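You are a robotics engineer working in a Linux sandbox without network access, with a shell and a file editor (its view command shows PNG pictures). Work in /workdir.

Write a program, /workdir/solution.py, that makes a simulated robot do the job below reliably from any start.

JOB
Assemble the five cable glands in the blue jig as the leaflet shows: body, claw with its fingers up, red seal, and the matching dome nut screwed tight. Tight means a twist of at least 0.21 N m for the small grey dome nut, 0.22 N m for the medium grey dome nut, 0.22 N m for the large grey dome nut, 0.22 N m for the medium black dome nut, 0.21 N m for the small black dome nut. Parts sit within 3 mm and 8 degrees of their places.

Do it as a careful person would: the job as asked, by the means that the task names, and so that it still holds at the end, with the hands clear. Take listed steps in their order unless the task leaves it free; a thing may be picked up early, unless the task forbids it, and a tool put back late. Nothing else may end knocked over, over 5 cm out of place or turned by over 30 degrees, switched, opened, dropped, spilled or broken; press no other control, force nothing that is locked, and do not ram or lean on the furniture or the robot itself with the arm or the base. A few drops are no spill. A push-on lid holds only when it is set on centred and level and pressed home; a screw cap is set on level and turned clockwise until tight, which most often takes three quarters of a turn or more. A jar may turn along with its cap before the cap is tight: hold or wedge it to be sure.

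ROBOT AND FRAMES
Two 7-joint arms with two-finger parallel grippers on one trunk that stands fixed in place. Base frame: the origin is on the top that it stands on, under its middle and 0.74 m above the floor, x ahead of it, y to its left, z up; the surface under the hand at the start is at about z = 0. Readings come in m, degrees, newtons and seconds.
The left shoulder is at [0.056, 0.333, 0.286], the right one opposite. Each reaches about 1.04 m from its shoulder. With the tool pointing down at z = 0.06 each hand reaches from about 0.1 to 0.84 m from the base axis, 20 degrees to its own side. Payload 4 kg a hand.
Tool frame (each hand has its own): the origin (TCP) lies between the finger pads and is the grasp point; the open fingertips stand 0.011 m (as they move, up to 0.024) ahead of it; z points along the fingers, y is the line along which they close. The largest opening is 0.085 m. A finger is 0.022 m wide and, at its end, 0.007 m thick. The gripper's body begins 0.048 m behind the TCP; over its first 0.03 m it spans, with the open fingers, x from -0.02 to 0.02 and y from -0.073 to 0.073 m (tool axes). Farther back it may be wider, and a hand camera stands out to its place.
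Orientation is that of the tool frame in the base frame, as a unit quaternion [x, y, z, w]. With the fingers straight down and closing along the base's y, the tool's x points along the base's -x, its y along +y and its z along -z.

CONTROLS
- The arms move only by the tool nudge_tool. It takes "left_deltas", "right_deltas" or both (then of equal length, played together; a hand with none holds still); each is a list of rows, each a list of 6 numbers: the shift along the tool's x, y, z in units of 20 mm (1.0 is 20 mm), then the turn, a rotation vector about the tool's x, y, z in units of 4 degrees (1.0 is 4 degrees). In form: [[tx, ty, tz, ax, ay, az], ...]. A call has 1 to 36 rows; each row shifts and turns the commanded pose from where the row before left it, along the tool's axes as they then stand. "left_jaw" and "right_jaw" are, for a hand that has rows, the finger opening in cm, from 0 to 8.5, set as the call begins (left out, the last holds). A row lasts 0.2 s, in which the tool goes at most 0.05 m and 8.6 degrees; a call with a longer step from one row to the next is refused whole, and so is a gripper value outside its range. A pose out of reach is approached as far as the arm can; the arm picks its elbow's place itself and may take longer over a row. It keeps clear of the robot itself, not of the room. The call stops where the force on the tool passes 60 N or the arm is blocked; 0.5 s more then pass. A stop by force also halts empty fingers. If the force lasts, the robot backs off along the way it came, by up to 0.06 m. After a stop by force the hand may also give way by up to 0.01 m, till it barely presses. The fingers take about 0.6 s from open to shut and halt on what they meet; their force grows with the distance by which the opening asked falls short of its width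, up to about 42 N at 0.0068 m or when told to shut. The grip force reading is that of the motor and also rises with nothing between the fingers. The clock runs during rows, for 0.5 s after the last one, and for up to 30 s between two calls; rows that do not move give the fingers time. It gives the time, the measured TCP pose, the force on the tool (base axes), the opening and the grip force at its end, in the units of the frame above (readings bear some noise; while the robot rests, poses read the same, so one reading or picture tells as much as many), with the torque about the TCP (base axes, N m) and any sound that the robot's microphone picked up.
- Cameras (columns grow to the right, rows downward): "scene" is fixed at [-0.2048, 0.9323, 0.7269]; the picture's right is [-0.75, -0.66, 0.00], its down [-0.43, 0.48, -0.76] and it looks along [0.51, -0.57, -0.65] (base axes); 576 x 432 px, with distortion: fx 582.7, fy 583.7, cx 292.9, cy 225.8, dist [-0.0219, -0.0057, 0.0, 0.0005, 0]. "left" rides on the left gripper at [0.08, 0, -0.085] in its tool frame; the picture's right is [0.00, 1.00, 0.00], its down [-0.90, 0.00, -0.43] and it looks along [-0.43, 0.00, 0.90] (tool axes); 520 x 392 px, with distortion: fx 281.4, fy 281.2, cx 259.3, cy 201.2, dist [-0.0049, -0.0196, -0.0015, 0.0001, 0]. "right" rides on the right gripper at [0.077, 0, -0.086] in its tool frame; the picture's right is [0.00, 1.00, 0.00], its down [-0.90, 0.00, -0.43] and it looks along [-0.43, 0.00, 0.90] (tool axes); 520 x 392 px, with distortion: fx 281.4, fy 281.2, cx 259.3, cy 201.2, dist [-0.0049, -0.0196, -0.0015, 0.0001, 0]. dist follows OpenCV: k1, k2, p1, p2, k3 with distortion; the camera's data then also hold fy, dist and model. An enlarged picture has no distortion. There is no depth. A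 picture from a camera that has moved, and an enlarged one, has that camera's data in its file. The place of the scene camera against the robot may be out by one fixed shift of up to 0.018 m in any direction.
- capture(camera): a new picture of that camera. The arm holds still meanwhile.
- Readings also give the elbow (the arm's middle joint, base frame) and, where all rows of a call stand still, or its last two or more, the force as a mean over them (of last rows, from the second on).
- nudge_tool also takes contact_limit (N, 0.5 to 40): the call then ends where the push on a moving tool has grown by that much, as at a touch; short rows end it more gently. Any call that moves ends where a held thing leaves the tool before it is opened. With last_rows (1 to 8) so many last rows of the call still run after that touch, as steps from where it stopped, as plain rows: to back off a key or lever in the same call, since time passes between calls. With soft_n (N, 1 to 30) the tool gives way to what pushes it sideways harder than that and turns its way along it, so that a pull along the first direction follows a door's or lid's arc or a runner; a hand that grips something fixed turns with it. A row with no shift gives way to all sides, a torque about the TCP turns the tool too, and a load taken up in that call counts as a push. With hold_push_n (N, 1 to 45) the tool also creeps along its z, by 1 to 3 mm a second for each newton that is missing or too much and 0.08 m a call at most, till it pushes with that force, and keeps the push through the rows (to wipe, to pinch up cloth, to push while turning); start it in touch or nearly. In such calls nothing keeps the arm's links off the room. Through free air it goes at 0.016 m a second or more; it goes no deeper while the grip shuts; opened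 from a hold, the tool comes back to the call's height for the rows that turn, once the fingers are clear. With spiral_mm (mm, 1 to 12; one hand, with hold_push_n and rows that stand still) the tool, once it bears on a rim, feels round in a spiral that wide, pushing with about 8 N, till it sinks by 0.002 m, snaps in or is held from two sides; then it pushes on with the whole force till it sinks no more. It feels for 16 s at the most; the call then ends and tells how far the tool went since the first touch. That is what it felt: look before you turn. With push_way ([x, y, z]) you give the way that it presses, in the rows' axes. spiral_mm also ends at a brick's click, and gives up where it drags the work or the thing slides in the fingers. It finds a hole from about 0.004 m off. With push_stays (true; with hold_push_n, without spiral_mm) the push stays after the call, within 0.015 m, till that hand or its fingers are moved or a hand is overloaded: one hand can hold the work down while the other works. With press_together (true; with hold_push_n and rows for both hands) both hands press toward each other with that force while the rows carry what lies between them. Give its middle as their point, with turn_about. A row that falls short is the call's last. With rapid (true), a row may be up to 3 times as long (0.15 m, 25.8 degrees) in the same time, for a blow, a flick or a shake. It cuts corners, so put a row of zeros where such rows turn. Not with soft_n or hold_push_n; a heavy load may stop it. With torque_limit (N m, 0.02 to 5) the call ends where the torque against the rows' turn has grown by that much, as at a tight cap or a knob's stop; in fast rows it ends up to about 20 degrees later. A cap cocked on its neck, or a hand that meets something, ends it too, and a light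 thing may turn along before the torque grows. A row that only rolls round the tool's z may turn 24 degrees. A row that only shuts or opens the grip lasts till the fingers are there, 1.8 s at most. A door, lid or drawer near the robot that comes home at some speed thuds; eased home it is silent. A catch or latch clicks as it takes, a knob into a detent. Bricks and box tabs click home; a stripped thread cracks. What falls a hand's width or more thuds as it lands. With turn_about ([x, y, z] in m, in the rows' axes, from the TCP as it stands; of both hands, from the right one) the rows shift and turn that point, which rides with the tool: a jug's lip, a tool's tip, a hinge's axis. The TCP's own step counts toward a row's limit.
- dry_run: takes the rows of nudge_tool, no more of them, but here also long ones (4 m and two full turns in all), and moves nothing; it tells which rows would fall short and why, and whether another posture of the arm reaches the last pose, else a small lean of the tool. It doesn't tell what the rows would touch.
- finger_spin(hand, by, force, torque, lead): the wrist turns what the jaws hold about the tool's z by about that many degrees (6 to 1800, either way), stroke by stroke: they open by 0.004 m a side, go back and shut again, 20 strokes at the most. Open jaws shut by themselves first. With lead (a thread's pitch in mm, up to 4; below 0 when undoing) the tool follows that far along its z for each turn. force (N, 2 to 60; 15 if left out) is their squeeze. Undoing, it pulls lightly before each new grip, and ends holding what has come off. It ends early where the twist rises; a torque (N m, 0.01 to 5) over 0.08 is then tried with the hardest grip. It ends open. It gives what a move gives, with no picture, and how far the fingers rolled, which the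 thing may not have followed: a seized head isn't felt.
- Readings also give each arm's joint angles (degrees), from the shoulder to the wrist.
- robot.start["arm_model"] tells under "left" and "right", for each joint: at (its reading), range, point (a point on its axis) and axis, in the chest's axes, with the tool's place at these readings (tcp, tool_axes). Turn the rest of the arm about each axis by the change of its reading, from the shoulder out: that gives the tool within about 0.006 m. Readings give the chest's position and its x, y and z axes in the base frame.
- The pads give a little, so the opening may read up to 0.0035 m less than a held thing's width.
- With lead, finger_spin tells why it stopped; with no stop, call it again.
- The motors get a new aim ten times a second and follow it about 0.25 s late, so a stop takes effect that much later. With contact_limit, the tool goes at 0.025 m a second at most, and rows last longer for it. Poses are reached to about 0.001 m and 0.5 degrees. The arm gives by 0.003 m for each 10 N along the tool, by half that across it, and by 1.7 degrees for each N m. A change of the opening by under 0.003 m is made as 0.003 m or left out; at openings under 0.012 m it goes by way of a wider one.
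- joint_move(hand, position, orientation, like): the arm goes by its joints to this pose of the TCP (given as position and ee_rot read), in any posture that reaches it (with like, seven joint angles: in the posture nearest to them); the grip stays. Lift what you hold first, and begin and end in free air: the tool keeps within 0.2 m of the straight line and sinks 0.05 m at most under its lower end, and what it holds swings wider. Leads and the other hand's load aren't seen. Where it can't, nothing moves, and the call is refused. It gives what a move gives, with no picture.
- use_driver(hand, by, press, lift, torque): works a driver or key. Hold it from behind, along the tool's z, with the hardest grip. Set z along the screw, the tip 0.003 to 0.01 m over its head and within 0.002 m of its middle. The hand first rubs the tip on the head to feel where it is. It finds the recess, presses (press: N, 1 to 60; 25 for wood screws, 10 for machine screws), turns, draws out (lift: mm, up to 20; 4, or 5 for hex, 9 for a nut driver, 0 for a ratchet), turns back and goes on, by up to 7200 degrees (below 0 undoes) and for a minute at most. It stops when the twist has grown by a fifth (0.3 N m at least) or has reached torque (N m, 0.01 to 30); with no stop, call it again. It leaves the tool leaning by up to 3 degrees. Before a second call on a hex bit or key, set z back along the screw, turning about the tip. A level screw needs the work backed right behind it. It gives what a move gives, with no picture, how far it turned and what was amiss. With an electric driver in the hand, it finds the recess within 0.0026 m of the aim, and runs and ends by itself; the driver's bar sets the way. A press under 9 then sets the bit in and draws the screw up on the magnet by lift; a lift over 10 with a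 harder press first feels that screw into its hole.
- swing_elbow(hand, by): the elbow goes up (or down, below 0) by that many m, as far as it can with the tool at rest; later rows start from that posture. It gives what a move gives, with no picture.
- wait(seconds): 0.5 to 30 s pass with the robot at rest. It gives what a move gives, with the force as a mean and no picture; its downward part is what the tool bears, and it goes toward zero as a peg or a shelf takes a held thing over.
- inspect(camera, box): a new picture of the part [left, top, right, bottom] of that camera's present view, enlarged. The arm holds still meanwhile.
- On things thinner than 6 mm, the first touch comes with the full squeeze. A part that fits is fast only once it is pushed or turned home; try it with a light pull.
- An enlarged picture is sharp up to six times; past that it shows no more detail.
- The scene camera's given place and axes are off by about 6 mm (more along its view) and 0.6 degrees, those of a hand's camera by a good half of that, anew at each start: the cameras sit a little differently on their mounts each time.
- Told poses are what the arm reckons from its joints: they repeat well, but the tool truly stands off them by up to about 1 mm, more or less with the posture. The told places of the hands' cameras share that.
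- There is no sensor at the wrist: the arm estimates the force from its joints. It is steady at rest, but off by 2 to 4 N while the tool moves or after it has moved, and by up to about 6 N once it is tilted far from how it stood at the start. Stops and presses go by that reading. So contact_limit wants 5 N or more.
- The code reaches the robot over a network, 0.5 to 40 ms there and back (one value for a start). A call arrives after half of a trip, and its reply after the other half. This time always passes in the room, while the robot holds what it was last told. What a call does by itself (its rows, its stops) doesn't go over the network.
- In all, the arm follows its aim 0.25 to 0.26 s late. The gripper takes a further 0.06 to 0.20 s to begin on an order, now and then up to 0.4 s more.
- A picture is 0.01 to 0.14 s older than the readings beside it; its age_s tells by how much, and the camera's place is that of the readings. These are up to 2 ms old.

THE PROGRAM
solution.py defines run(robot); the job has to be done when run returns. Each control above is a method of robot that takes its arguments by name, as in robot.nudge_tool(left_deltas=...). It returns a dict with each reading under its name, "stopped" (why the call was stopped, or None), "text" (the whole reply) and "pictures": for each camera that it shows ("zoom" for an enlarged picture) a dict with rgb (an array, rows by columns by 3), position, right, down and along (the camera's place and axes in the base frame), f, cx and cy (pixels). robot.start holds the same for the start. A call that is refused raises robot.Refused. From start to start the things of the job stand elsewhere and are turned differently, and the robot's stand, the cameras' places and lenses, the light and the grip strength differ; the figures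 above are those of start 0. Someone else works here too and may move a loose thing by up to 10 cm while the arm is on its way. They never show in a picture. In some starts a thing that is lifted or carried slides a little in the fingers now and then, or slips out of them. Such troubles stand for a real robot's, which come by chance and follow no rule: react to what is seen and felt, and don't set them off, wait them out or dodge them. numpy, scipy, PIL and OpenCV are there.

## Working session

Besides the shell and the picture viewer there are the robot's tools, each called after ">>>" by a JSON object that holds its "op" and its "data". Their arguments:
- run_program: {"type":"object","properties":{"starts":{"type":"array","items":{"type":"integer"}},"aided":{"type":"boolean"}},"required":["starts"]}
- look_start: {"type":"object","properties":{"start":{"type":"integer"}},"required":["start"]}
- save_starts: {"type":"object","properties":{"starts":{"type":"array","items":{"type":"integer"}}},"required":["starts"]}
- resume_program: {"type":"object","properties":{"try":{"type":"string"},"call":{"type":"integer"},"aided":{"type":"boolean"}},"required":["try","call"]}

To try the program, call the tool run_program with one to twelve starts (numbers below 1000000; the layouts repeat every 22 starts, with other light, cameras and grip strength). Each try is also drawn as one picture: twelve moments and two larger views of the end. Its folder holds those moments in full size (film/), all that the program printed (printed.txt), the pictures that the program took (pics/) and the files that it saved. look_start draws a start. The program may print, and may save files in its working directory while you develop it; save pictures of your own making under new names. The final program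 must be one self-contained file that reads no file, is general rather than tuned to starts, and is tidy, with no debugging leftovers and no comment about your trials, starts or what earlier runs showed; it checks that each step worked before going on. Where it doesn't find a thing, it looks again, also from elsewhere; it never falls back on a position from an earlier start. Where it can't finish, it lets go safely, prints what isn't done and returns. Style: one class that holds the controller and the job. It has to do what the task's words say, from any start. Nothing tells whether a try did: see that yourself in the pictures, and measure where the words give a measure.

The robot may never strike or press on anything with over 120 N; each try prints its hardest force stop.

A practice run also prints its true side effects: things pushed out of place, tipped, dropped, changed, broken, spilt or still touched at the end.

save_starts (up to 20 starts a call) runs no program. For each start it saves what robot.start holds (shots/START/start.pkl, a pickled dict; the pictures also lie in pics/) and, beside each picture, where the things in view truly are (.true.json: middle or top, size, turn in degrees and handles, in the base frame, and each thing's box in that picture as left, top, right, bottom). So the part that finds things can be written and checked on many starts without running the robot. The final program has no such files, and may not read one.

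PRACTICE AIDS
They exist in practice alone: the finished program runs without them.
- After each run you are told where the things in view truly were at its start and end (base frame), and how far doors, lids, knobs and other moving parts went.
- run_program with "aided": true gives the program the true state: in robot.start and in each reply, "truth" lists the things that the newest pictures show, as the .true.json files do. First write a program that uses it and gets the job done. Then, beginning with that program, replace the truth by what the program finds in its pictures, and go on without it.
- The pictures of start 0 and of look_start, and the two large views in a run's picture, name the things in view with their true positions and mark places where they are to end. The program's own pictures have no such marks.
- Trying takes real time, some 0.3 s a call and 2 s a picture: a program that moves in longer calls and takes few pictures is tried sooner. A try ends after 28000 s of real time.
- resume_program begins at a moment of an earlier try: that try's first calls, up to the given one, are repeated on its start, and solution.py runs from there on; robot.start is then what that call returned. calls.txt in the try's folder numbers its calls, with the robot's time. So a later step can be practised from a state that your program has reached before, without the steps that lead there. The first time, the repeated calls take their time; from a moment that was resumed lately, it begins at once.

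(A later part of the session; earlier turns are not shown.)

```bash
cd /workdir && cat src/f_job.py
```

```text
    # ---- finding the loose parts

    def notice(self, view):
        """Enters the upright loose parts that a picture shows among the known parts, and returns them."""
        found = []
        for part in find_parts(view):
            top = part.centre + HEIGHT[part.kind] * UP
            sight = top + unit(view.eye - top) * np.linspace(0, 0.25, 26)[:, None]
            over_jig = (abs((sight[:4] - self.jig.centre) @ self.jig.turn) < [0.03, 0.2, 1]).all(1).any()
            if over_jig or self.fixture_gap(sight).min() < 0 or self.in_clutter(part):
                continue
            rivals = [other for other in self.parts if overlap(part, other)]
            if all(part.evidence > other.evidence - 0.03 for other in rivals):
                self.parts = without(self.parts, *rivals) + [part]
                found.append(part)
        return found

    def in_clutter(self, part):
        return any(np.linalg.norm(part.centre[:2] - centre) < radius - 0.02 for centre, radius, _ in self.clutter)

    def lookouts(self, turn=0):
        """Points round the jig whose surroundings together cover the work place; turn varies them."""
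        points = []
        for row, ys in zip((0.19, 0, -0.21), ((0.21, -0.02, -0.26), (-0.26, -0.02, 0.21), (0.21, -0.02, -0.26))):
            for y in ys:
                point = self.jig.centre + self.jig.turn @ (np.array([row, y, 0]) + 0.05 * np.sign(turn) * yawed(turn)[0])
                outward = (point - SHOULDER) * [1, 1, 0]
                points.append(point + unit(outward) * max(0.12 - np.linalg.norm(outward), 0))
        return points

    def survey(self, turn=0):
        """Looks over the whole work place for parts, boards and other things; turn varies the points of view."""
        views = []
        for point in self.lookouts(turn):
            if self.face(point, 0.4, yaw=bearing_of(point) + wrap(turn, 180)):
                view = self.picture(point, LOOKOUT)
                self.notice(view)
                if not turn:
                    self.looks.append(SimpleNamespace(point=point, pose=self.aim, view=view))
                    self.dump("survey", view, self.jig, point=point)
                    views.append(self.picture())
        if views:
            self.boards, self.clutter = find_furniture(views, self.jig, self.parts)
            self.parts = [part for part in self.parts if not self.in_clutter(part)
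                          and self.fixture_gap(part.centre[None] + HEIGHT[part.kind] * UP)[0] > 0]
            self.first_places = [part.centre for part in self.parts]
        self.note("survey", " ".join(f"{p.kind}{p.size}{'b' * p.black}({p.centre[0]:.3f},{p.centre[1]:.3f}):{p.score:.2f}" for p in sorted(self.parts, key=lambda p: (p.kind, p.size))))
        self.note("furniture", np.array(self.boards), [(c.round(3), round(r, 3)) for c, r, _ in self.clutter])

    def search_around(self, point):
        for turn in (-50, 50):
            if self.face(point * [1, 1, 0], 0.36, yaw=bearing_of(point) + turn):
                self.notice(self.picture(point * [1, 1, 0], 0.18))

    def look_closely(self, part):
        """Puts what a close picture shows in the place of a known part. Returns the view and the parts in it."""
        near = self.face(part.centre + 0.01 * UP, 0.21, slant=5)
        self.parts = without(self.parts, part)
        view = self.picture(part.centre, 0.1) if near else None
        seen = self.notice(view) if near else []
        self.note("look", part.kind, part.size, part.centre[:2], " ".join(f"{p.kind}{p.size}{'b' * p.black}:{p.score:.2f}" for p in seen), near and "slant %.0f" % np.degrees(np.arccos(unit(view.eye - part.centre)[2])))
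        return view, seen

    def surplus(self):
        """The known loose parts of which there are more than the pockets need, so that some may be misjudged."""
        known = [sort_of(part) for part in self.parts]
        needed = [sort for pocket in self.pockets for sort in needs_of(pocket)]
        return [part for part in self.parts if known.count(sort_of(part)) > needed.count(sort_of(part))]

    def locate(self, wanted):
        """An upright loose part like the wanted one, freshly seen from close by, or None."""
        def suits(part):
            return sort_of(part) == sort_of(wanted)

        for turn in (None, 70, 200):
            if turn:
                self.survey(turn)
            for part in self.surplus():
                if not any(map(suits, self.parts)):
                    self.look_closely(part)
            for _ in range(6):
                likely = max(filter(suits, self.parts), key=lambda part: part.score, default=None)
                if likely is None:
                    break
                wanted.centre = likely.centre
                view, seen = self.look_closely(likely)
                part = next(filter(suits, seen), None)
                if part is None:
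                    self.search_around(likely.centre)
                elif np.linalg.norm(part.centre - likely.centre) < 0.02 and self.refine(part, view, 0.002) > 0.45:
                    return part
        return None

    def screened(self, view, things):
        """The view, with a test of which points the fingers or the things hide in it."""
        position, turn = view.tool
        width = self.state["left_grip_width"]

        def hidden(points):
            local, eye = (points - position) @ turn, (view.eye - position) @ turn
            rays = local[:, None] + (eye - local)[:, None] * np.linspace(0.01, 0.8, 40)[:, None]
            gone = ((abs(rays[..., 0]) < 0.012) & (abs(rays[..., 1]) > width / 2 + 0.0005)
                    & (rays[..., 2] < fingertip(width) + 0.001) & (rays[..., 2] > -0.1)).any(1)
            for thing in things:
                if len(points) and np.linalg.norm(points[0] - thing.centre) < 0.1:
                    gone |= covered(shape(thing.kind, thing.size), (points - thing.centre) @ thing.turn,
                                    (view.eye - thing.centre) @ thing.turn)
            return gone

        view.hidden = hidden
        return view

    def view_of(self, thing, others=()):
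        """An enlarged picture of a thing that the others may partly hide."""
        view = self.picture(thing.centre + 0.015 * thing.turn[:, 2], 1.35 * (girth(thing) + 0.016))
        return self.screened(view, without(others, thing))

    def refine(self, thing, view, reach):
        """Corrects the place of an upright thing by a picture. Returns how well it shows."""
        self.dump("refine", view, thing, held=self.held and dict(vars(self.held)))
        centre, turn, score = fit([view], outline_of(thing), thing.centre, thing.turn, level_freedoms(thing, reach))
        self.note("  refine", thing.kind, "%.2f" % score, (centre - thing.centre)[:2] * 1000, "off", self.off)
        if score > 0.45:
            thing.centre, thing.turn = centre, turn
        return score

    def familiar(self):
        """The known things, without loose ones that have turned up since the first survey: those may be mislaid parts."""
        return without(self.things(), *(part for part in self.parts if all(
            np.linalg.norm(part.centre - place) > 0.008 for place in self.first_places)))

    def unexplained_view(self, part, point, half_width, before=None):
        """An enlarged picture whose edges are dimmed or blanked where they can't be those of a mislaid part."""
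        view = self.screened(self.picture(point, half_width), self.familiar())
        height, width = view.rgb.shape[:2]
        known = np.zeros((height, width), np.uint8)
        for thing in self.familiar():
            points = thing.centre + contour(thing.kind, thing.size, thing.turn.T @ (view.eye - thing.centre))[0] @ thing.turn.T
            radius = round(0.001 * view.focus[0] / np.linalg.norm(view.eye - thing.centre))
            for pixel in np.rint(project(view, points)).clip(-99, 999).astype(int).tolist():
                cv2.circle(known, pixel, radius, 1, -1)
        table = on_plane(view, np.dstack(np.mgrid[:height, :width][::-1]).reshape(-1, 2), 0.015).reshape(height, width, 3)
        sights = table[::4, ::4, None] + unit(view.eye - table[::4, ::4, None]) * np.linspace(0, 0.25, 8)[:, None]
        blocked = cv2.resize((self.fixture_gap(sights).min(2) < -0.006).astype(np.uint8), (width, height))
        red, blue = hue_of(cv2.GaussianBlur(view.rgb, (0, 0), 1), table_colour(view, point))
        foreign = red < 0.35 if part.kind == "seal" else (red > 0.5) | (blue > 0.55)
        possible = 1 - (blocked | cv2.erode(foreign.astype(np.uint8), np.ones((7, 7))))
        if before:
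            possible &= changes(view.rgb, sample(before.rgb, project(before, table)))
        view.unexplained = possible * (1 - known.astype(np.float32))
        view.edges = view.edges * (possible * (1 - known.astype(np.float32) / 2))[..., None]
        return view

    def ranked(self, part, views, seeds):
        """The poses fitted from the seeds, best first, without those at which a known part of its kind stands."""
        poses = [fit_freely(views, part, *seed) for seed in seeds]
        twins = [middle_of(thing) for thing in self.familiar() if thing.kind == part.kind]
        return sorted((pose for pose in poses if all(np.linalg.norm(pose[0] + HEIGHT[part.kind] / 2 * pose[1][:, 2] - twin) > 0.012
                                                     for twin in twins)), key=lambda pose: -pose[2])

    def examine(self, part, look):
        """Repeats a look of the first survey and seeks a part among what has changed. Returns whether it is there."""
        if self.fly(*look.pose):
            return False
        wide = self.unexplained_view(part, look.point, LOOKOUT, look.view)
        seeds = [(*pose, wide.eye) for height in (0.014, 0.045)
                 for pose in distinct(likely_poses(wide, part, look.point + height * UP, 320, 0.00125), part, 8)]
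        poses = self.ranked(part, [wide], seeds)
        self.note("examine", part.kind, part.size, look.point, [(p[0].round(3).tolist(), round(tilt_of(p[1])), round(p[2], 2)) for p in poses[:3]])
        self.dump("examine", wide, part, point=look.point)
        for _ in range(3):
            if not poses or poses[0][2] < 0.42:
                break
            here = [pose for pose in poses if np.linalg.norm((pose[0] - poses[0][0])[:2]) < 0.04]
            poses = without(poses, *here)
            if self.pin_down(part, here, [wide]):
                return True
        return False

    def pin_down(self, part, poses, views=()):
        """Settles a part's pose by two close pictures, from poses that are guessed or seen. Returns whether it shows."""
        for slant, turn in ((8, 0), (30, 120)):
            point = poses[0][0] + HEIGHT[part.kind] / 2 * poses[0][1][:, 2]
            eye = views[-1].eye if views else point + UP
            point = eye + (point - eye) * (eye[2] - np.clip(point[2], 0.008, 0.06 if views else 0.03)) / (eye - point)[2]
            if not self.face(point, 0.2, yaw=yaw_of(self.aim[1]) + turn if turn else None, slant=slant):
                return False
            view = self.unexplained_view(part, point, 0.07)
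            views = [*views, view]
            seeds = [(*pose[:2], eye) for pose in distinct(poses, part, 3)]
            seeds += [(*pose, view.eye) for height in (0.014, 0.04)
                      for pose in distinct(likely_poses(view, part, point * [1, 1, 0] + height * UP, 192, 0.0008), part, 8)]
            seeds += [(pocket.centre + SEAT[part.kind] * UP, pocket.turn, view.eye) for pocket in self.pockets
                      if takes(pocket, part) and np.linalg.norm((pocket.centre - point)[:2]) < 0.04]
            poses = self.ranked(part, views, seeds)
            self.note("  close", [(p[0].round(3).tolist(), round(tilt_of(p[1])), round(p[2], 2)) for p in distinct(poses, part, 3)])
            self.dump("close", view, part, point=point, n=len(views), best=poses[:1])
            if not poses or poses[0][2] < 0.38:
                return False
        centre, turn, score = max(poses[0], fit_freely(views, part, *flipped(part, *poses[0][:2]), view.eye), key=lambda pose: pose[2])
        lowest = (centre + skin(part.kind, part.size) @ turn.T)[:, 2].min()
        self.note("  pinned", centre, "tilt %.0f" % tilt_of(turn), "%.2f" % score, "low %.1f" % (1000 * lowest))
        if score < 0.5 or lowest < -0.004:
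            return False
        part.centre, part.turn, part.score, part.evidence = centre, turn, score, 0.0
        return True

    # ---- planning grasps

    def strain(self, poses, opening, skip=(), rises=(0, 0.02, HOVER), slanting=False):
        """How awkward each tool pose is, with the upright or slanting way down to it; infinite where it can't be had."""
        positions, turns = stacked(poses)
        ways = way_back(turns) if slanting else UP
        joints, cost = joints_for(positions, turns)
        cost = np.maximum(cost, joints_for(positions + rises[-1] * ways, turns)[1])
        hull = hand_hull(opening)
        for rise in rises:
            free = np.isfinite(cost)
            if free.any():
                gap = self.clearance((positions + rise * ways)[free], turns[free], hull, skip)
                cost[free] += np.where(gap > 0.0015, np.maximum(1 - gap / 0.008, 0) ** 2 * 2, np.inf)
        return cost + abs(joints[:, 6]) / 300

    def plan_seat(self, part, grasp, pocket):
        """Cost and rotation of the best way to put a part, held in a grasp, in its place in a pocket."""
        turns = [pocket.turn @ yawed(angle) for angle in range(0, 360, 60 if part.kind == "body" else 15)]
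        foot = pocket.centre + (SEAT[part.kind] + DROP[part.kind]) * UP
        cost = self.strain([tool_pose(grasp, foot, turn) for turn in turns], grip_width(part) + 0.01, [part] + pocket.stack)
        return cost.min(), turns[int(cost.argmin())]

    def plan_grasp(self, part, pocket=None):
        """The best way to take an upright part, and whether that also serves to fit it in the pocket; or None."""
        flat = heading_of(part.turn) + 90
        angles = np.arange(0, 360, 10)
        on_corners = (angles % 60 > 0) & (part.kind == "nut")
        width, options = grip_width(part), []
        for lean in (0, 12, -12, 20, -20, -26, -30, 30, -33, -36, -40, 40, -46, -55, 55):
            if options and min(option.cost for option in options) < (lean / 20) ** 2:
                break
            grasps = [grasp_of(part, flat + angle, lean, 0.0105 * high) for angle, high in zip(angles, on_corners)]
            poses = [tool_pose(grasp, part.centre, part.turn) for grasp in grasps]
            for gap, penalty in ((0.014, 0), (0.01, 0.4), (0.006, 1.5)):
                cost = self.strain(poses, width + gap, [part], slanting=True) + penalty + (lean / 20) ** 2 + 4 * on_corners
                for i in np.argsort(cost)[:3]:
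                    if np.isfinite(cost[i]):
                        onward = self.plan_seat(part, grasps[i], pocket)[0] if pocket and abs(lean) <= 20 else np.inf
< truncated lines 247-429 >
...e."""
        way = self.route(position, turn)
        if way is None:
            self.note("  carry by joints")
            return self.rise() or self.fly(position + 0.06 * UP, turn) or self.move(position)
        return self.follow(way)

    def release(self):
        part, self.held = self.held, None
        self.grip(part.width + 0.01)
        self.rise()

    def mislay(self, part):
        """Notes that a part is somewhere near its last place, in an unknown attitude."""
        self.note("  MISLAID", part.kind, part.size, part.centre, self.state["stopped"])
        self.held, self.parts, self.strays = None, without(self.parts, part), without(self.strays, part) + [part]

    def set_down(self):
        """Puts the held part on a free spot of the table."""
        part = self.held
        for attempt in range(6):
            position, turn = self.plan_rest(part) or (self.aim[0] * [1, 1, 0], self.aim[1])
            trouble = self.carry(position + self.carry_height() * UP, turn)
            slide = self.track()
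            if slide is None:
                return self.mislay(part)
            if attempt < 3 and (trouble or slide > 0.002):
                continue
            left = self.lower(position - 0.0005 * UP, self.carry_height())
            slide = self.track()
            if slide is None or left < 0.008:
                break
            self.clutter.append((part.centre[:2], 0.02, 0.03))
        self.release()
        if slide is None or slide > 0.003 or left > 0.004 or tilt_of(part.turn) > 5 or any(part is stray for stray in self.strays):
            return self.mislay(part)
        part.centre, part.turn = part.centre * [1, 1, 0], yawed(heading_of(part.turn))
        self.parts.append(part)

    def aside(self, position, turn, support):
        """A place near a tool pose from which the camera looks as straight down on the support as it can."""
        offset = (position + turn @ self.mount.eye - support.centre) * [1, 1, 0]
        places = position - offset * np.linspace(0.8, 0, 7)[:, None]
        far_edge = support.centre * [1, 1, 0] + 0.03 * UP + (girth(support) + 0.008) * unit(offset)
        cut_off = project(self.mount, (far_edge - places) @ turn)[:, 1] < 5
        cost = self.strain([(place, turn) for place in places], self.held.width, rises=(0,))
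        return places[int(np.argmin(np.minimum(cost, 99) - np.arange(7)[::-1] / 2 + 20 * cut_off))]

    def insert(self, pocket):
        """Puts the held part in its place in the pocket and lets go, or else sets it down."""
        part = self.held
        support = {"body": pocket, "seal": pocket.stack and pocket.stack[-1]}.get(part.kind) or pocket.stack[0]
        for _ in range(4):
            strain, rotation = self.plan_seat(part, part.grasp, pocket)
            if not np.isfinite(strain) or part.slid > 0.0025:
                break
            position, turn = tool_pose(part.grasp, support.centre * [1, 1, 0] + self.carry_height() * UP, rotation)
            trouble = self.carry(self.aside(position, turn, support), turn)
            slide = self.track()
            if slide is None:
                return self.mislay(part)
            if trouble or slide > 0.001:
                continue
            self.note("  aside", "%.0f" % np.degrees(np.arccos(unit(self.aim[0] + turn @ self.mount.eye - support.centre - 0.03 * UP)[2])))
            if self.refine(support, self.view_of(support, [pocket, part] + pocket.stack), 0.002) < 0.45 and not pocket.in_doubt:
                pocket.in_doubt = True
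                break
            foot = support.centre * [1, 1, 0] + (SEAT[part.kind] + DROP[part.kind]) * UP
            position, turn = tool_pose(part.grasp, foot, rotation)
            self.move(position + (self.carry_height() - foot[2]) * UP, turn)
            left = self.lower(position, MOUTH[part.kind] - foot[2] + (0.015 if part.kind in HEXAGONAL else 0.005))
            if abs(foot[2] + left - MOUTH[part.kind]) < 0.0025:
                self.feel_in()
            slide = self.track([pocket] + pocket.stack)
            entered = part.centre[2] < MOUTH[part.kind] - 0.001 and tilt_of(part.turn) < 8
            # A nut that is round the seal may have caught the thread, and would lift the gland out of the jig.
            if slide is None or entered or part.kind == "nut" and part.centre[2] < SEAT["seal"] + HEIGHT["seal"] - 0.004:
                self.release()
                part.centre, part.turn = foot - DROP[part.kind] * UP, rotation
                pocket.in_doubt = not self.seated(part, pocket)
                return pocket.stack.append(part)
            pocket.in_doubt = True
        return self.set_down()

    def seated(self, part, pocket):
        """Whether a slanting picture shows a part level in its place."""
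        view = self.view_of(part, [pocket] + pocket.stack)
        self.dump("seated", view, part)
        centre, rotation, level = fit([view], outline_of(part), part.centre, part.turn, level_freedoms(part, 0.003, 15))
        if level > 0.45:
            part.turn = rotation
        _, turn, leaning = fit([view], outline_of(part), part.centre, part.turn,
                               level_freedoms(part, 0.004)[:2] + [swing((1, 0, 0), 10), swing((0, 1, 0), 10)])
        self.note("  seated", part.kind, part.size, "%.2f" % level, (centre - part.centre) @ self.aim[1][:, :2] * 1000, "tilt %.1f" % tilt_of(turn), "%.2f" % leaning)
        return level > 0.45 and np.linalg.norm(centre - part.centre) < 0.0023 and (tilt_of(turn) < 6 or leaning < level + 0.02)

    def disturbed(self, pocket):
        """Whether a fresh look finds the topmost part in a pocket out of its place."""
        part = pocket.stack[-1]
        return self.face(middle_of(part), 0.16, slant=30) and not self.seated(part, pocket)

    # ---- screwing

    def plan_stroke(self, pocket, nut):
        """Lean, starting yaw and sweep of the best clockwise stroke on the nut's flats, or None."""
        flat = heading_of(nut.turn) + 90
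        yaws = flat - np.arange(0, 360, 10)
        options = []
        for lean in (0, 12, -12, 18, -18, 24, -24):
            poses = [tool_pose(grasp_of(nut, yaw, lean), nut.centre * [1, 1, 0] + (SEAT["nut"] - SINK) * UP, nut.turn)
                     for yaw in yaws]
            cost = self.strain(poses, grip_width(nut) * 1.155 + 0.008, pocket.stack, rises=(0,))
            for first, sweep in product(range(0, 36, 6), (60, 120, 180)):
                worst = np.roll(cost, -first)[:sweep // 10 + 1].max()
                options.append((worst + 300 / sweep + (lean / 15) ** 2, lean, yaws[first], sweep))
        best = min(options)
        self.note("  stroke", best)
        return best[1:] if np.isfinite(best[0]) else None

    def tighten(self, pocket):
        """Screws the nut down, stroke by stroke, until the twist ends a stroke and at once the next. Returns whether so."""
        nut = pocket.stack[-1]
        plan = self.plan_stroke(pocket, nut)
        if not plan:
            return False
        lean, first, sweep = plan
        clear = grip_width(nut) * 1.155 + 0.008
        grasp = grasp_of(nut, 0, lean)[0], facing(0, lean).T
        turned, stops, tight = (SEAT["nut"] - nut.centre[2]) / PITCH * 360, 0, False

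        def pose_at(yaw):
            foot = nut.centre * [1, 1, 0] + (SEAT["nut"] - PITCH * min(turned, TRAVEL) / 360) * UP
            return tool_pose(grasp, foot, yawed(yaw))

        def swept(start, end, step):
            count = int(abs(end - start) / (step if lean == 0 else min(step, 8)) + 0.999)
            return [pose_at(yaw) for yaw in np.linspace(start, end, count + 1)]

        position, turn = pose_at(first)
        self.grip(clear)
        if self.fly(position + HOVER * UP, turn) or self.lower(position, 0.025) > 0.003:
            self.rise()
            return False
        start = end = first
        for _ in range(2 * TRAVEL // sweep):
            self.settle()
            self.grip(grip_width(nut) - SQUEEZE["nut"])
            width = self.state["left_grip_width"] - grip_width(nut)  # DEV
            if self.state["left_grip_width"] < grip_width(nut) - 0.003:
                break
            options = {"hold_push_n": 5} if turned < 170 else {}
            step = 4 if stops else 8 if options or turned + sweep > TRAVEL - 180 else 16
            stopped = self.follow(swept(start, first - sweep, step)[1:], torque_limit=TWIST, **options)
            end = first - sweep / 2 + wrap(yaw_of(self.pose()[1]) - first + sweep / 2)
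            turned += start - end
            stops = stops + 1 if "torque" in (stopped or "") else 0
            tight = stops > 1 and start - end < 25 and turned > TRAVEL / 2
            self.note("  turn", round(turned), "w %.1f" % (width * 1000), "z %.1f" % ((self.pose()[0] - pose_at(end)[0])[2] * 1000), (self.pose()[0] - pose_at(end)[0])[:2] * 1000, self.state["left_contact_force"], self.state["left_ft_torque"][2], stopped and stopped[:40])
            self.grip(clear)
            if options or stopped:
                self.aim = self.pose()
            start = end + 60 * ((first + 3 - end) // 60)
            if tight or stops > 3 or self.follow(swept(end, start, 22)):
                break
        self.grip(clear)
        self.rise()
        nut.centre[2], nut.turn = SEAT["nut"] - SINK * (1 if tight else min(turned / TRAVEL, 1)), yawed(end - 90)
        return self.seated(nut, pocket) and tight

    # ---- the whole job

    def make_room(self, part):
        """Moves the nearest other loose part away from one that the fingers can't get at."""
        others = sorted(without(self.parts, part), key=lambda other: np.linalg.norm(other.centre - part.centre))
        for other in others[:2]:
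            plan = np.linalg.norm(other.centre - part.centre) < 0.09 and self.plan_grasp(other)
            if plan:
                self.clutter.append((middle_of(part)[:2], 0.02, 0.0))
                return self.pick(other, plan) and self.set_down()
        return None

    def recover(self, part):
        """One step toward having a mislaid part in its place or upright on the table."""
        looks = sorted(self.looks, key=lambda look: np.linalg.norm(look.point - part.centre))
        if self.pin_down(part, [(part.centre, part.turn)]) or any(self.examine(part, look) for look in looks):
            self.parts = [other for other in self.parts if np.linalg.norm(middle_of(other) - middle_of(part)) > 0.008]
            height = np.clip(part.centre[2], SEAT["nut"] - SINK, MOUTH["nut"]) if part.kind == "nut" else SEAT[part.kind]
            seats = [(pocket.centre + height * UP, pocket.stack) for pocket in self.pockets if takes(pocket, part)]
            for foot, group in seats + [(part.centre * [1, 1, 0], self.parts)]:
                if tilt_of(part.turn) < 6 and np.linalg.norm(part.centre - foot) < 0.0025:
                    part.centre[2], part.turn = min(foot[2], SEAT[part.kind]), yawed(heading_of(part.turn))
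                    group.append(part)
                    self.note("RECOVERED", part.kind, part.size, part.centre)
                    break
            else:
                plan = self.plan_rescue(part)
                if not plan:
                    return self.make_room(part)
                self.rescues.append(plan.pose)
                return self.pick(part, plan) and self.set_down()
        self.strays = without(self.strays, part)
        return None

    def advance(self, pocket):
        """One try at the next step for a pocket."""
        if pocket.in_doubt and pocket.stack:
            if self.disturbed(pocket):
                self.mislay(pocket.stack.pop())
            pocket.in_doubt = False
        elif len(pocket.stack) == len(KINDS):
            pocket.tight = self.tighten(pocket)
            if not pocket.tight:
                pocket.tries += TRIES // 6
                self.mislay(pocket.stack.pop())
            self.note("TIGHT", pocket.size, pocket.black, pocket.tight)
        else:
            kind, size, black = needs_of(pocket)[0]
            wanted = SimpleNamespace(kind=kind, size=size, black=black, centre=pocket.centre, turn=np.eye(3))
            part = self.locate(wanted)
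            plan = part and self.plan_grasp(part, pocket)
            if not part:
                pocket.tries += TRIES // 3
                self.mislay(wanted)
            elif not plan:
                self.make_room(part)
            elif self.pick(part, plan):
                self.insert(pocket) if plan.direct else self.set_down()
            self.note("STEP", kind, pocket.size, pocket.black, len(pocket.stack) > KINDS.index(kind))

    def work(self):
        """Serves the pockets, mislaid parts first, until each gland is tight or has had all its tries."""
        rescues = 0
        while self.state["t"] < TIME_LIMIT:
            unfinished = [pocket for pocket in self.pockets if not pocket.tight and pocket.tries < TRIES]
            if self.strays and rescues < 8:
                rescues += 1
                self.recover(self.strays[-1])
            elif unfinished:
                rescues, self.strays = 0, []
                pocket = min(unfinished, key=lambda pocket: (not pocket.in_doubt, ROUND[len(pocket.stack)], -pocket.size, -len(pocket.stack)))
                pocket.tries += 1
                self.advance(pocket)
            else:
                break

    def undone(self):
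        """What is left to do, in words, after a last look at each finished gland."""
        for pocket in self.pockets:
            gland = f"the {SIZES[pocket.size]} {'black' if pocket.black else 'grey'} gland"
            if len(pocket.stack) < len(KINDS):
                yield f"{gland} lacks its {', '.join(KINDS[len(pocket.stack):])}"
            elif not pocket.tight:
                yield f"{gland} is not screwed tight"
            elif self.disturbed(pocket):
                yield f"{gland} no longer shows in its pocket"

    def assemble(self):
        """Does the whole job, takes the hand clear and prints what is not done."""
        if not self.park_right_arm():
            undone = ["no gland is assembled: the right arm could not be moved out of the way"]
        elif not self.find_jig():
            undone = ["no gland is assembled: the jig's pockets were not found"]
        else:
            try:
                self.survey()
                self.work()
            except (self.robot.Refused, ValueError, np.linalg.LinAlgError) as error:
                self.note("CRASH", __import__("traceback").format_exc())
                print("Stopped early:", error)
                self.let_go()
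            undone = list(self.undone())
            self.rise(0.08)
        print("Not done: " + "; ".join(undone) + "." if undone else "All five glands are assembled and tight.")

    def let_go(self):
        """Lowers a held part until it rests on something, and opens the fingers."""
        if self.held:
            self.lower(self.aim[0] * [1, 1, 0], 0.08)
            self.release()
```

```bash
cd /workdir && sed -n 200,392p src/f_job.py
```

```text
        centre, turn, score = max(poses[0], fit_freely(views, part, *flipped(part, *poses[0][:2]), view.eye), key=lambda pose: pose[2])
        lowest = (centre + skin(part.kind, part.size) @ turn.T)[:, 2].min()
        self.note("  pinned", centre, "tilt %.0f" % tilt_of(turn), "%.2f" % score, "low %.1f" % (1000 * lowest))
        if score < 0.5 or lowest < -0.004:
            return False
        part.centre, part.turn, part.score, part.evidence = centre, turn, score, 0.0
        return True

    # ---- planning grasps

    def strain(self, poses, opening, skip=(), rises=(0, 0.02, HOVER), slanting=False):
        """How awkward each tool pose is, with the upright or slanting way down to it; infinite where it can't be had."""
        positions, turns = stacked(poses)
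        ways = way_back(turns) if slanting else UP
        joints, cost = joints_for(positions, turns)
        cost = np.maximum(cost, joints_for(positions + rises[-1] * ways, turns)[1])
        hull = hand_hull(opening)
        for rise in rises:
            free = np.isfinite(cost)
            if free.any():
                gap = self.clearance((positions + rise * ways)[free], turns[free], hull, skip)
                cost[free] += np.where(gap > 0.0015, np.maximum(1 - gap / 0.008, 0) ** 2 * 2, np.inf)
        return cost + abs(joints[:, 6]) / 300

    def plan_seat(self, part, grasp, pocket):
        """Cost and rotation of the best way to put a part, held in a grasp, in its place in a pocket."""
        turns = [pocket.turn @ yawed(angle) for angle in range(0, 360, 60 if part.kind == "body" else 15)]
        foot = pocket.centre + (SEAT[part.kind] + DROP[part.kind]) * UP
        cost = self.strain([tool_pose(grasp, foot, turn) for turn in turns], grip_width(part) + 0.01, [part] + pocket.stack)
        return cost.min(), turns[int(cost.argmin())]

    def plan_grasp(self, part, pocket=None):
        """The best way to take an upright part, and whether that also serves to fit it in the pocket; or None."""
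        flat = heading_of(part.turn) + 90
        angles = np.arange(0, 360, 10)
        on_corners = (angles % 60 > 0) & (part.kind == "nut")
        width, options = grip_width(part), []
        for lean in (0, 12, -12, 20, -20, -26, -30, 30, -33, -36, -40, 40, -46, -55, 55):
            if options and min(option.cost for option in options) < (lean / 20) ** 2:
                break
            grasps = [grasp_of(part, flat + angle, lean, 0.0105 * high) for angle, high in zip(angles, on_corners)]
            poses = [tool_pose(grasp, part.centre, part.turn) for grasp in grasps]
            for gap, penalty in ((0.014, 0), (0.01, 0.4), (0.006, 1.5)):
                cost = self.strain(poses, width + gap, [part], slanting=True) + penalty + (lean / 20) ** 2 + 4 * on_corners
                for i in np.argsort(cost)[:3]:
                    if np.isfinite(cost[i]):
                        onward = self.plan_seat(part, grasps[i], pocket)[0] if pocket and abs(lean) <= 20 else np.inf
                        options.append(SimpleNamespace(cost=cost[i] + min(onward, 8), grasp=grasps[i], width=width,
                                                       opening=width + gap, direct=onward < 8))
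        best = min(options, key=lambda option: option.cost, default=None)
        self.note("  plan", best and ("%.2f" % best.cost, round(best.opening - width, 3), best.direct, round(upright_lean(best.grasp))))
        return best

    def plan_rescue(self, part):
        """The best way to take a part in any attitude so that it can be turned toward upright, or None."""
        axis = part.turn[:, 2]
        yaws = np.degrees(np.arctan2(axis[1], axis[0])) + np.add.outer([0, 180], [0, 15, -15, 30, -30, 90]).ravel()
        if abs(axis[2]) > 0.85:
            yaws = heading_of(part.turn) + 90 + np.arange(0, 360, 60 if part.kind in HEXAGONAL else 20)
        options = []
        for height, depth in product((0.0135, 0.005, 0.024), (0.006, 0.003, 0.001)):
            for yaw, lean in product(yaws, range(-60, 61, 10) if height < HEIGHT[part.kind] - 0.002 else ()):
                grasp, width = loose_grasp(part, yaw, lean, height, depth)
                pose = tool_pose(grasp, part.centre, part.turn)
                remaining = max(upright_lean(grasp) - 65, -upright_lean(grasp) - 45, 0)
                tried = sum(np.linalg.norm(pose[0] - p) < 0.004 and np.linalg.norm(pose[1] - r) < 0.3 for p, r in self.rescues)
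                cost = (remaining / 5 + (lean / 40) ** 2 + 15 * abs(grasp[1][1, 2])
                        + 400 * (0.006 - depth) + (height != 0.0135) + 3 * tried)
                if width > 0.008 and (pose[0] + hand_hull(width)[:, :3] @ pose[1].T)[:, 2].min() > 0.0015:
                    options.append(SimpleNamespace(cost=cost, grasp=grasp, width=width, pose=pose))
        best = None
        for gap, penalty in ((0.014, 0), (0.007, 1.5)) if options else ():
            opening = 2 * girth(part) * (1.155 if part.kind in HEXAGONAL and abs(axis[2]) <= 0.85 else 1) + gap
            cost = self.strain([option.pose for option in options], opening, slanting=True)
            cost += [option.cost + penalty for option in options]
            for i in np.argsort(cost):
                if cost[i] >= (best.cost if best else np.inf):
                    break
                if self.clearance(*stacked([options[i].pose]), hand_hull(options[i].width), self.things())[0] > 0.0005:
                    best = SimpleNamespace(**{**vars(options[i]), "cost": cost[i], "opening": opening})
        self.note("  rescue", best and ("%.2f" % best.cost, round(best.width, 4), round(best.opening, 3), round(upright_lean(best.grasp)), best.grasp[0].round(3).tolist()))
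        return best

    def plan_rest(self, part):
        """Tool pose that puts the held part on a free spot of the table, as near upright as it can be."""
        xs, ys = np.meshgrid(np.arange(-0.22, 0.2, 0.03), np.arange(-0.3, 0.25, 0.03))
        spots = self.jig.centre + np.c_[xs.ravel(), ys.ravel(), 0 * xs.ravel()] @ self.jig.turn.T
        room = self.clearance(spots + 0.004 * UP, np.tile(np.eye(3), (len(spots), 1, 1)), np.zeros((1, 4)), table=False)
        reach = np.linalg.norm((spots - SHOULDER)[:, :2], axis=1)
        effort = 3 * np.linalg.norm(spots - self.aim[0], axis=1) + 60 * np.maximum(0.06 - room, 0) + 20 * np.maximum(0.28 - reach, 0)
        choice = [i for i in np.argsort(effort)[:40] if room[i] > girth(part) + 0.008]
        points = part.grasp[0] + skin(part.kind, part.size) @ part.grasp[1].T
        middle = part.grasp[0] + HEIGHT[part.kind] / 2 * part.grasp[1][:, 2]
        upright = upright_lean(part.grasp)
        for lean in sorted([np.clip(upright, -75, 75), *range(-75, 76, 5)], key=lambda lean: abs(wrap(lean - upright))) if choice else ():
            down = -facing(0, lean)[2]
            height = max((points @ down).max(), (hand_hull(part.width)[:, :3] @ down).max() + 0.002)
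            turns = [facing(yaw, lean) for yaw in range(0, 360, 20)]
            poses = [(spots[i] - turn @ middle * [1, 1, 0] + height * UP, turn) for i in choice for turn in turns]
            cost = self.strain(poses, part.width + 0.01) + np.repeat(effort[choice], len(turns))
            for i in np.argsort(cost)[:6]:
                if np.isfinite(cost[i]) and self.route(poses[i][0] + self.carry_height() * UP, poses[i][1]) is not None:
                    self.note("  set down", poses[i][0], "tilt", round(wrap(lean - upright)), "lean %.0f" % lean, "%.1f" % cost[i])
                    return poses[i]
        return None

    # ---- picking and placing

    def lower(self, position, slow):
        """Goes down to a position, the last stretch slowly and watching for a touch. Returns the height left."""
        if self.aim[0][2] > position[2] + slow + 0.002:
            if self.move(position + slow * UP):
                return self.aim[0][2] - position[2]
        self.move(position, step=0.004, contact_limit=TOUCH)
        self.note("  lower", "left %.1f" % ((self.pose()[0][2] - position[2]) * 1000), (self.pose()[0] - position)[:2] * 1000, self.state["left_contact_force"], self.state["stopped"])
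        return self.pose()[0][2] - position[2] if self.state["stopped"] else 0.0

    def feel_in(self):
        """Feels round with the held part on a rim until it sinks in."""
        before = self.pose()[0]  # DEV
        self.follow([], hold_push_n=TOUCH, spiral_mm=3, push_way=(-self.aim[1][2]).tolist())
        self.aim = self.pose()
        self.note("  feel", (self.aim[0] - before) * 1000, self.state["left_contact_force"], self.state["stopped"], self.state["text"][:300])

    def rise(self, height=HOVER):
        return self.move(self.aim[0] + height * UP, step=0.02)

    def pick(self, part, plan):
        """Grips a part if it is still where it was seen. Returns whether it is held."""
        position, turn = tool_pose(plan.grasp, part.centre, part.turn)
        hover = position + HOVER * way_back(turn)
        if self.fly(hover, turn):
            return False
        self.grip(plan.opening)
        if any(part is other for other in self.parts):
            view = self.view_of(part, self.things())
            centre, _, score = fit([view], outline_of(part), part.centre, part.turn, level_freedoms(part, 0.005))
            self.note("  hover", "%.2f" % score, (centre - part.centre) @ turn[:, :2] * 1000, "off", self.off)
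            if score < 0.4 or np.linalg.norm(centre - part.centre) > 0.0022 + 0.003 * np.hypot(*turn[:2, 2]):
                self.mislay(part)
                return False
        held = self.lower(position, HOVER) < 0.002 and self.take_hold(part, plan.width)
        if not held:
            self.grip(plan.opening)
        if self.move(hover, step=0.02) and held and self.track() is None or not held:
            self.mislay(part)
        return self.held is part

    def take_hold(self, part, width):
        """Shuts the fingers on a part and notes how it shows between them. Returns whether it is held."""
        for further in (0, 0.0035, 0.007, 0.0105):
            self.grip(width - SQUEEZE[part.kind] - further)
            if self.state["left_gripper_force"] > FIRM:
                break
        view = self.view_of(part, self.things())
        position, turn = view.tool
        askew = np.cross(part.turn[:, 2], turn[:, 1]) * -(part.turn[:, 2] @ turn[:, 1])
        middle = middle_of(part) - turn[:, 1] * ((middle_of(part) - position) @ turn[:, 1])
        part.turn = spin(askew) @ part.turn
        part.centre = middle - HEIGHT[part.kind] / 2 * part.turn[:, 2]
        freedoms = level_freedoms(part, 0.003, 6 if tilt_of(part.turn) < 5 else 30)
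        centre, rotation, score = fit([view], outline_of(part), part.centre, part.turn, freedoms)
        self.note("  grip", "%.1f" % ((self.state["left_grip_width"] - width) * 1000), self.state["left_gripper_force"], "%.2f" % score, (centre - part.centre) @ turn[:, :2] * 1000)
        self.dump("grip", view, part, fitted=(centre, rotation, score))
        loose = any(part is stray for stray in self.strays)
        as_expected = abs(self.state["left_grip_width"] - width) < (0.012 if loose else 0.003) and score > (0.15 if loose else 0.3)
        if not as_expected or self.state["left_gripper_force"] < FIRM:
            return False
        part.trace = traced(view, outline_of(part, 0.0005), centre, rotation)
        part.look = turn.T @ (centre - position), turn.T @ rotation
        likely = 0.4 * part.centre + 0.6 * (centre - SEEMING[part.kind] * turn[:, 0])
        part.grasp = part.look[0] + turn.T @ (likely - centre) * [1, 0, 1], part.look[1]
        part.width, part.slid = max(width, self.state["left_grip_width"]), 0.0
        self.parts, self.held = without(self.parts, part), part
        return True

    def track(self, others=()):
        """Looks how far the held part has slid in the fingers and allows for that. Returns None where it is gone."""
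        part = self.held
        position, turn = self.pose()
        part.centre, part.turn = position + turn @ part.look[0], turn @ part.look[1]
        if self.state["left_grip_width"] < self.opening + 0.0008:
            return None
        view = self.view_of(part, others)
        position, turn = view.tool
        part.centre, part.turn = position + turn @ part.look[0], turn @ part.look[1]
        self.dump("track", view, part, others=[(o.kind, o.size, o.centre, o.turn) for o in others])
        pitch = swing(turn[:, 1], 25, position + turn[:, 2] * (fingertip(part.width) - 0.004) - part.centre)
        across, along = shift(turn[:, 0], 0.006), shift(turn[:, 2], 0.007)
        roll = [swing(part.turn[:, 2], 25)] * (part.kind == "body")
        nearby = np.array([across, along, pitch] + roll) * 0.08
        best = fit([view], lambda eye: part.trace, part.centre, part.turn, nearby)
        for sweep in ([along] + roll, [along, pitch] + roll, [across, along, pitch]):
```

```bash
cd /workdir && cat src/a_head.py && cat build.sh sm.sh && cat final.py
```

```text
"""Assemble five cable glands in their jig with the left arm and its hand camera."""
from functools import lru_cache, partial
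from itertools import product
from types import SimpleNamespace

import cv2
import numpy as np
from scipy.fft import fft2, ifft2
from scipy.optimize import least_squares
from scipy.spatial import cKDTree
from scipy.spatial.transform import Rotation

UP = np.array([0.0, 0.0, 1.0])

# Part dimensions in m, for the small, medium and large size.
SIZES = ("small", "medium", "large")
ACROSS_FLATS = (0.033, 0.042, 0.052)
NECK = (0.013, 0.0175, 0.02225)
STUB = (0.0125, 0.016, 0.020)
BORE = (0.0105, 0.015, 0.01975)
RING = (0.010, 0.0145, 0.0195)
HOLE = (0.0051, 0.0078, 0.0109)
RECESS = (0.0039, 0.0067, 0.0097)
CLAW_FINGERS = (11, 17, 23)
COLLAR, SLIT = 0.0068, 0.0012
DOME = 0.005
RIM = 0.022
HEIGHT = {"body": 0.030, "claw": 0.018, "seal": 0.016, "nut": 0.025}
KINDS = ("body", "claw", "seal", "nut")
HEXAGONAL = ("body", "nut")

# The round in which a gland with so many parts is served. Open glands are sealed from large to small.
ROUND = (0, 1, 1, 2, 0)

# Height of each part's foot in the jig (the nut's as it is set on), and the height at which it meets what takes it.
SEAT = {"body": 0.006, "claw": 0.026, "seal": 0.032, "nut": 0.033}
MOUTH = {"body": 0.0128, "claw": 0.035, "seal": 0.042, "nut": 0.0375}

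# How a part is gripped: height of the fingertips over its foot, squeeze, and height over its seat where it is let go.
TIP = {"body": 0.0185, "claw": 0.008, "seal": 0.0098, "nut": 0.004}
SQUEEZE = {"body": 0.006, "claw": 0.0045, "seal": 0.006, "nut": 0.008}
DROP = {"body": 0.002, "claw": 0.0035, "seal": 0.0035, "nut": 0.001}

# How far along the tool's x a part seems to be off its place, seen aslant between the fingers.
SEEMING = {"body": -0.0003, "claw": -0.0008, "seal": -0.0005, "nut": -0.0003}

# The nut's thread: pitch in m, turn from set on to tight in degrees, and the twist in N m at which turning ends.
PITCH, TRAVEL, TWIST = 0.0015, 1450, 0.45
SINK = PITCH * TRAVEL / 360

# The jig's pockets from the grey end on: size, whether the gland is black, offset along the row.
POCKETS = ((0, False, 0.153), (1, False, 0.0785), (2, False, 0.0), (1, True, -0.0785), (0, True, -0.153))

# The left arm.
SHOULDER = np.array([0.06, 0.33, 0.2857])
UPPER_ARM, FOREARM, HAND = 0.4208, 0.3143, 0.3095
OPEN = 0.085
HOVER = 0.045
TOUCH = 8
FIRM = 8
CLEAR_OF_FINGERS = 0.12
LOOKOUT = 0.19
TRIES = 24
TIME_LIMIT = 3600

# The boards that carry the leaflets.
BOARD_SLOPE, BOARD_DEPTH, BOARD_HEIGHT = np.radians(60), 0.2, 0.27
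#!/bin/sh
cd /workdir; cat src/[a-f]_*.py note.py ${1:-exp.py} > solution.py; python3 -c "import ast;ast.parse(open('solution.py').read())"
#!/bin/sh
for d in runs/$1_start*; do echo "$(basename $d): tight $(grep -c 'TIGHT.*True$' $d/log.txt) fail $(grep -c 'STEP.*False$' $d/log.txt) setdown $(grep -c 'set down' $d/log.txt) mislaid $(grep -c MISLAID $d/log.txt) slips $(grep -c 'left the tool' $d/log.txt) rescue $(grep -c rescue $d/log.txt) t $(tail -1 $d/log.txt | cut -d' ' -f1)"; done
"""Builds the stripped solution.py."""
import glob, re, ast
lines = "".join(open(f).read() for f in sorted(glob.glob("/workdir/src/[a-f]_*.py"))).split("\n")
kept = [l for l in lines if not re.match(r"\s*self\.(note|dump)\(", l) and not l.rstrip().endswith("# DEV")]
text = "\n".join(kept).rstrip("\n") + "\n\n\ndef run(robot):\n    GlandAssembler(robot).assemble()\n"
ast.parse(text)
open("/workdir/solution.py", "w").write(text)
```

```bash
cd /workdir && sed -n 392,432p src/f_job.py; cat note.py; cat exp.py; cat x2.py
```

```text
        for sweep in ([along] + roll, [along, pitch] + roll, [across, along, pitch]):
            if best[2] < (0.85 if roll else 0.7):
                centre, rotation, _ = fit([view], lambda eye: part.trace, part.centre, part.turn, sweep)
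                other = fit([view], lambda eye: part.trace, centre, rotation, nearby)
                best = other if other[2] > best[2] + 0.05 else best
        centre, rotation, score = best
        slide = np.linalg.norm(centre - part.centre + skin(part.kind, part.size) @ (rotation - part.turn).T, axis=1).max()
        self.note("  track", "%.2f" % score, "%.1f" % (slide * 1000), "off", self.off, *([(centre - part.centre) @ turn * 1000, Rotation.from_matrix(rotation @ part.turn.T).as_rotvec(degrees=True) @ turn, "w %.1f" % ((self.state["left_grip_width"] - part.width) * 1000)] if slide > 0.001 or score < 0.5 else []))
        if score < 0.4:
            slide = 0.005
        elif slide < 0.0005:
            slide = 0.0
        else:
            look = turn.T @ (centre - position), turn.T @ rotation
            part.grasp, part.look = (part.grasp[0] + look[0] - part.look[0], look[1]), look
        part.centre, part.turn, part.slid = position + turn @ part.grasp[0], turn @ part.grasp[1], part.slid + slide
        return slide

    def carry_height(self):
        tops = [part.centre[2] + HEIGHT[part.kind] for pocket in self.pockets for part in pocket.stack]
        return max([HEIGHT["body"]] + tops) + 0.012

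    def route(self, position, turn):
        """Poses that take the held part to a pose, low over the other things, or None."""
        hull = self.hull()
        lowest = (self.aim[0] + hull[:, :3] @ self.aim[1].T)[:, 2].min()
        start = self.aim[0] + max(self.carry_height() - lowest, 0) * UP
        for extra, pace in product((0, 0.015, 0.04, 0.1, 0.2), (1, 0.3, 3)):
            lifted = start + extra * UP, self.aim[1]
            way = arc(lifted, (position + extra * UP, turn), pace) or [lifted]
            gaps = self.clearance(*stacked(way), hull)
            if np.isfinite(joints_for(*stacked(way))[1]).all() and gaps.min() > min(0.008, gaps[0] - 0.001, gaps[-1] - 0.001):
                self.note("  carry", extra, pace, len(way), "gap %.3f" % gaps.min())
                return between(self.aim, lifted, 0.02) + way + between(way[-1], (position, turn))
        return None

    def carry(self, position, turn):
        """Takes the held part to a pose. Returns why it stopped short, or None."""
        way = self.route(position, turn)
        if way is None:
            self.note("  carry by joints")


    def note(self, *items):
        with open("log.txt", "a") as f:
            print("%.0f" % self.state["t"], *[np.round(i, 4 if i.size and np.abs(i).max() < 0.9 and i.size > 3 else 2 if i.size and np.abs(i).max() > 0.9 else 3).tolist() if isinstance(i, (np.ndarray, np.floating)) else i for i in items], file=f)

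    def dump(self, tag, view, part, **more):
        import pickle
        if view is None or not hasattr(view, "picture"):
            return
        keep = lambda t: SimpleNamespace(kind=t.kind, size=t.size, black=t.black, centre=t.centre.copy(), turn=t.turn.copy())
        picture = dict(view.picture)
        picture["rgb"] = cv2.imencode(".png", np.asarray(picture["rgb"], np.uint8))[1]
        with open("views.pkl", "ab") as f:
            pickle.dump(dict(tag=tag, t=self.state["t"], part=dict(vars(part)), picture=picture, error=self.camera_error, state={k: v for k, v in self.state.items() if k.startswith("left")},
                             things=[keep(t) for t in self.things()], jig=self.jig, mount=self.mount, truth=getattr(self, "truth", None), boards=self.boards, clutter=self.clutter, **more), f)


class Spy:
    def __init__(self, robot):
        self.robot, self.truth = robot, None

    def __getattr__(self, name):
        return getattr(self.robot, name)

    def inspect(self, **k):
        r = self.robot.inspect(**k)
        self.truth = r.get("truth")
        return r


class Logged(GlandAssembler):
    truth = property(lambda self: self.robot.truth)


def run(robot):
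    Logged(Spy(robot)).assemble()


class Spy:
    def __init__(self, robot):
        self.robot, self.truth = robot, None

    def __getattr__(self, name):
        return getattr(self.robot, name)

    def inspect(self, **k):
        r = self.robot.inspect(**k)
        self.truth = r.get("truth")
        return r


class Dropper(GlandAssembler):
    truth = property(lambda self: self.robot.truth)

    def tighten(self, pocket):
        return True

    def insert(self, pocket):
        part, key = self.held, (id(pocket), self.held.kind)
        if key in self.dropped or self.rng.random() > 0.45:
            if key not in self.dropped and self.rng.random() < 0.5:
                a = self.rng.uniform(0, 6.3); e = self.rng.uniform(0.0012, 0.0025) * np.array([np.cos(a), np.sin(a), 0])
                part.grasp = part.grasp[0] + e, part.grasp[1]
                self.note("ERROR", part.kind, part.size, e * 1000)
            self.dropped.add(key)
            return super().insert(pocket)
        self.dropped.add(key)
        for _ in range(60):
            spot = part.centre + (pocket.centre - part.centre) * self.rng.uniform(0.2, 1.05)
            turn = facing(yaw_of(self.aim[1]) + self.rng.uniform(-30, 30), self.rng.choice([-1, 1]) * self.rng.uniform(15, 50))
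            position = spot * [1, 1, 0] + (self.carry_height() + 0.012) * UP - turn @ part.grasp[0]
            if np.isfinite(self.strain([(position, turn)], part.width + 0.02)[0]):
                self.carry(position, turn)
                self.track()
                self.grip(part.width + 0.012)
                self.note("DROP", part.kind, part.size, part.black, spot[:2])
                return self.mislay(part)
        return super().insert(pocket)

    def advance(self, pocket):
        if self.state["t"] > 2300:
            pocket.tries = TRIES
            return
        super().advance(pocket)

    def recover(self, part):
        super().recover(part)
        if not any(part is stray for stray in self.strays) and not any(part is thing for thing in self.things()):
            self.note("GAVE UP", part.kind, part.size)
            for pocket in self.pockets:
                if takes(pocket, part):
                    pocket.tries = TRIES
                    break


def run(robot):
    job = Dropper(Spy(robot))
    job.dropped, job.rng = set(), np.random.default_rng(int(1e4 * sum(robot.start["left_position"])))
    job.assemble()
```

```bash
cd /workdir && awk '$1>=515 && $1<=560' runs/031_start62/log.txt | cut -c1-220 | head -40
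```

```text
518 look claw 0 [0.16, 0.611] claw0:0.69 slant 11
518   refine claw 0.73 [0.375, 0.3] off [0.696, -0.209, -0.023]
518   plan ('0.37', 0.014, np.True_, -12)
521   hover 0.65 [-0.11, 0.149] off [-0.381, -0.001, 0.794]
524   lower left 0.2 [-0.509, -0.142] [-1.1, 1.4, 0.9] None
525   grip -1.1 21.4 0.48 [0.083, -0.309]
526   carry 0 1 12 gap 0.018
529   track 0.73 0.1 off [-1.0, 0.18, 0.2]
529   aside 14
529   refine body 0.71 [-0.095, 0.106] off [-1.02, 0.24, 0.26]
530   STOP stopped in row 3 (left hand): the held thing left the tool; the commanded pose is now the measured one [-2.2, 0.2, 0.3] [0.296, 0.341, 0.095]
532   lower left 0.3 [-0.244, 0.097] [-0.6, 0.0, 1.5] None
532   track 0.42 10.6 off [-0.549, 0.206, -0.251] [-0.56, 0.0, 3.51] [-0.0, -24.71, 0.0] w -3.5
532   carry 0 1 14 gap 0.024
532   set down [0.398, 0.204, 0.037] tilt 0 lean 13 0.9
532   carry 0 1 14 gap 0.024
537   track 0.06 15.1 off [1.21, 0.19, -1.15] [10.64, 0.0, -8.1] [0.0, 14.0, -0.0] w -3.5
537   carry 0 1 15 gap 0.047
537   set down [0.421, 0.19, 0.037] tilt 0 lean 13 0.6
537   carry 0 1 15 gap 0.047
541   track -0.00 0.1 off [0.59, 0.17, -1.5] [-0.022, -0.0, -0.027] [0.0, 0.085, 0.0] w -3.5
541   carry 0 1 1 gap 0.063
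541   set down [0.421, 0.19, 0.037] tilt 0 lean 13 0.6
541   carry 0 1 1 gap 0.063
542   track -0.01 0.0 off [0.45, 0.17, -1.44] [-0.034, 0.0, 0.002] [0.0, -0.087, -0.0] w -3.5
542   carry 0 1 1 gap 0.063
542   set down [0.421, 0.19, 0.037] tilt 0 lean 13 0.6
542   carry 0 1 1 gap 0.063
544   track -0.00 0.1 off [0.45, 0.17, -1.43] [0.025, -0.0, -0.042] [-0.0, 0.188, 0.0] w -3.5
548   lower left 0.5 [0.691, 0.148] [-0.1, 0.3, 1.2] None
548   track 0.11 17.3 off [1.02, 0.36, -0.72] [12.52, 0.0, -7.73] [0.0, 24.24, -0.0] w -3.5
550   MISLAID claw 0 [0.431, 0.194, 0.0] None
550 STEP claw 0 True False
552   close [([0.48, 0.143, 0.013], 86, 0.09), ([0.476, 0.149, 0.034], 80, 0.08), ([0.482, 0.155, 0.015], 58, 0.07)]
558 examine claw 0 [0.48, 0.234, 0.0] [([0.332, 0.205, 0.005], 14, 0.0), ([0.336, 0.221, 0.015], 96, 0.0), ([0.361, 0.312, 0.017], 112, 0.0)]
```

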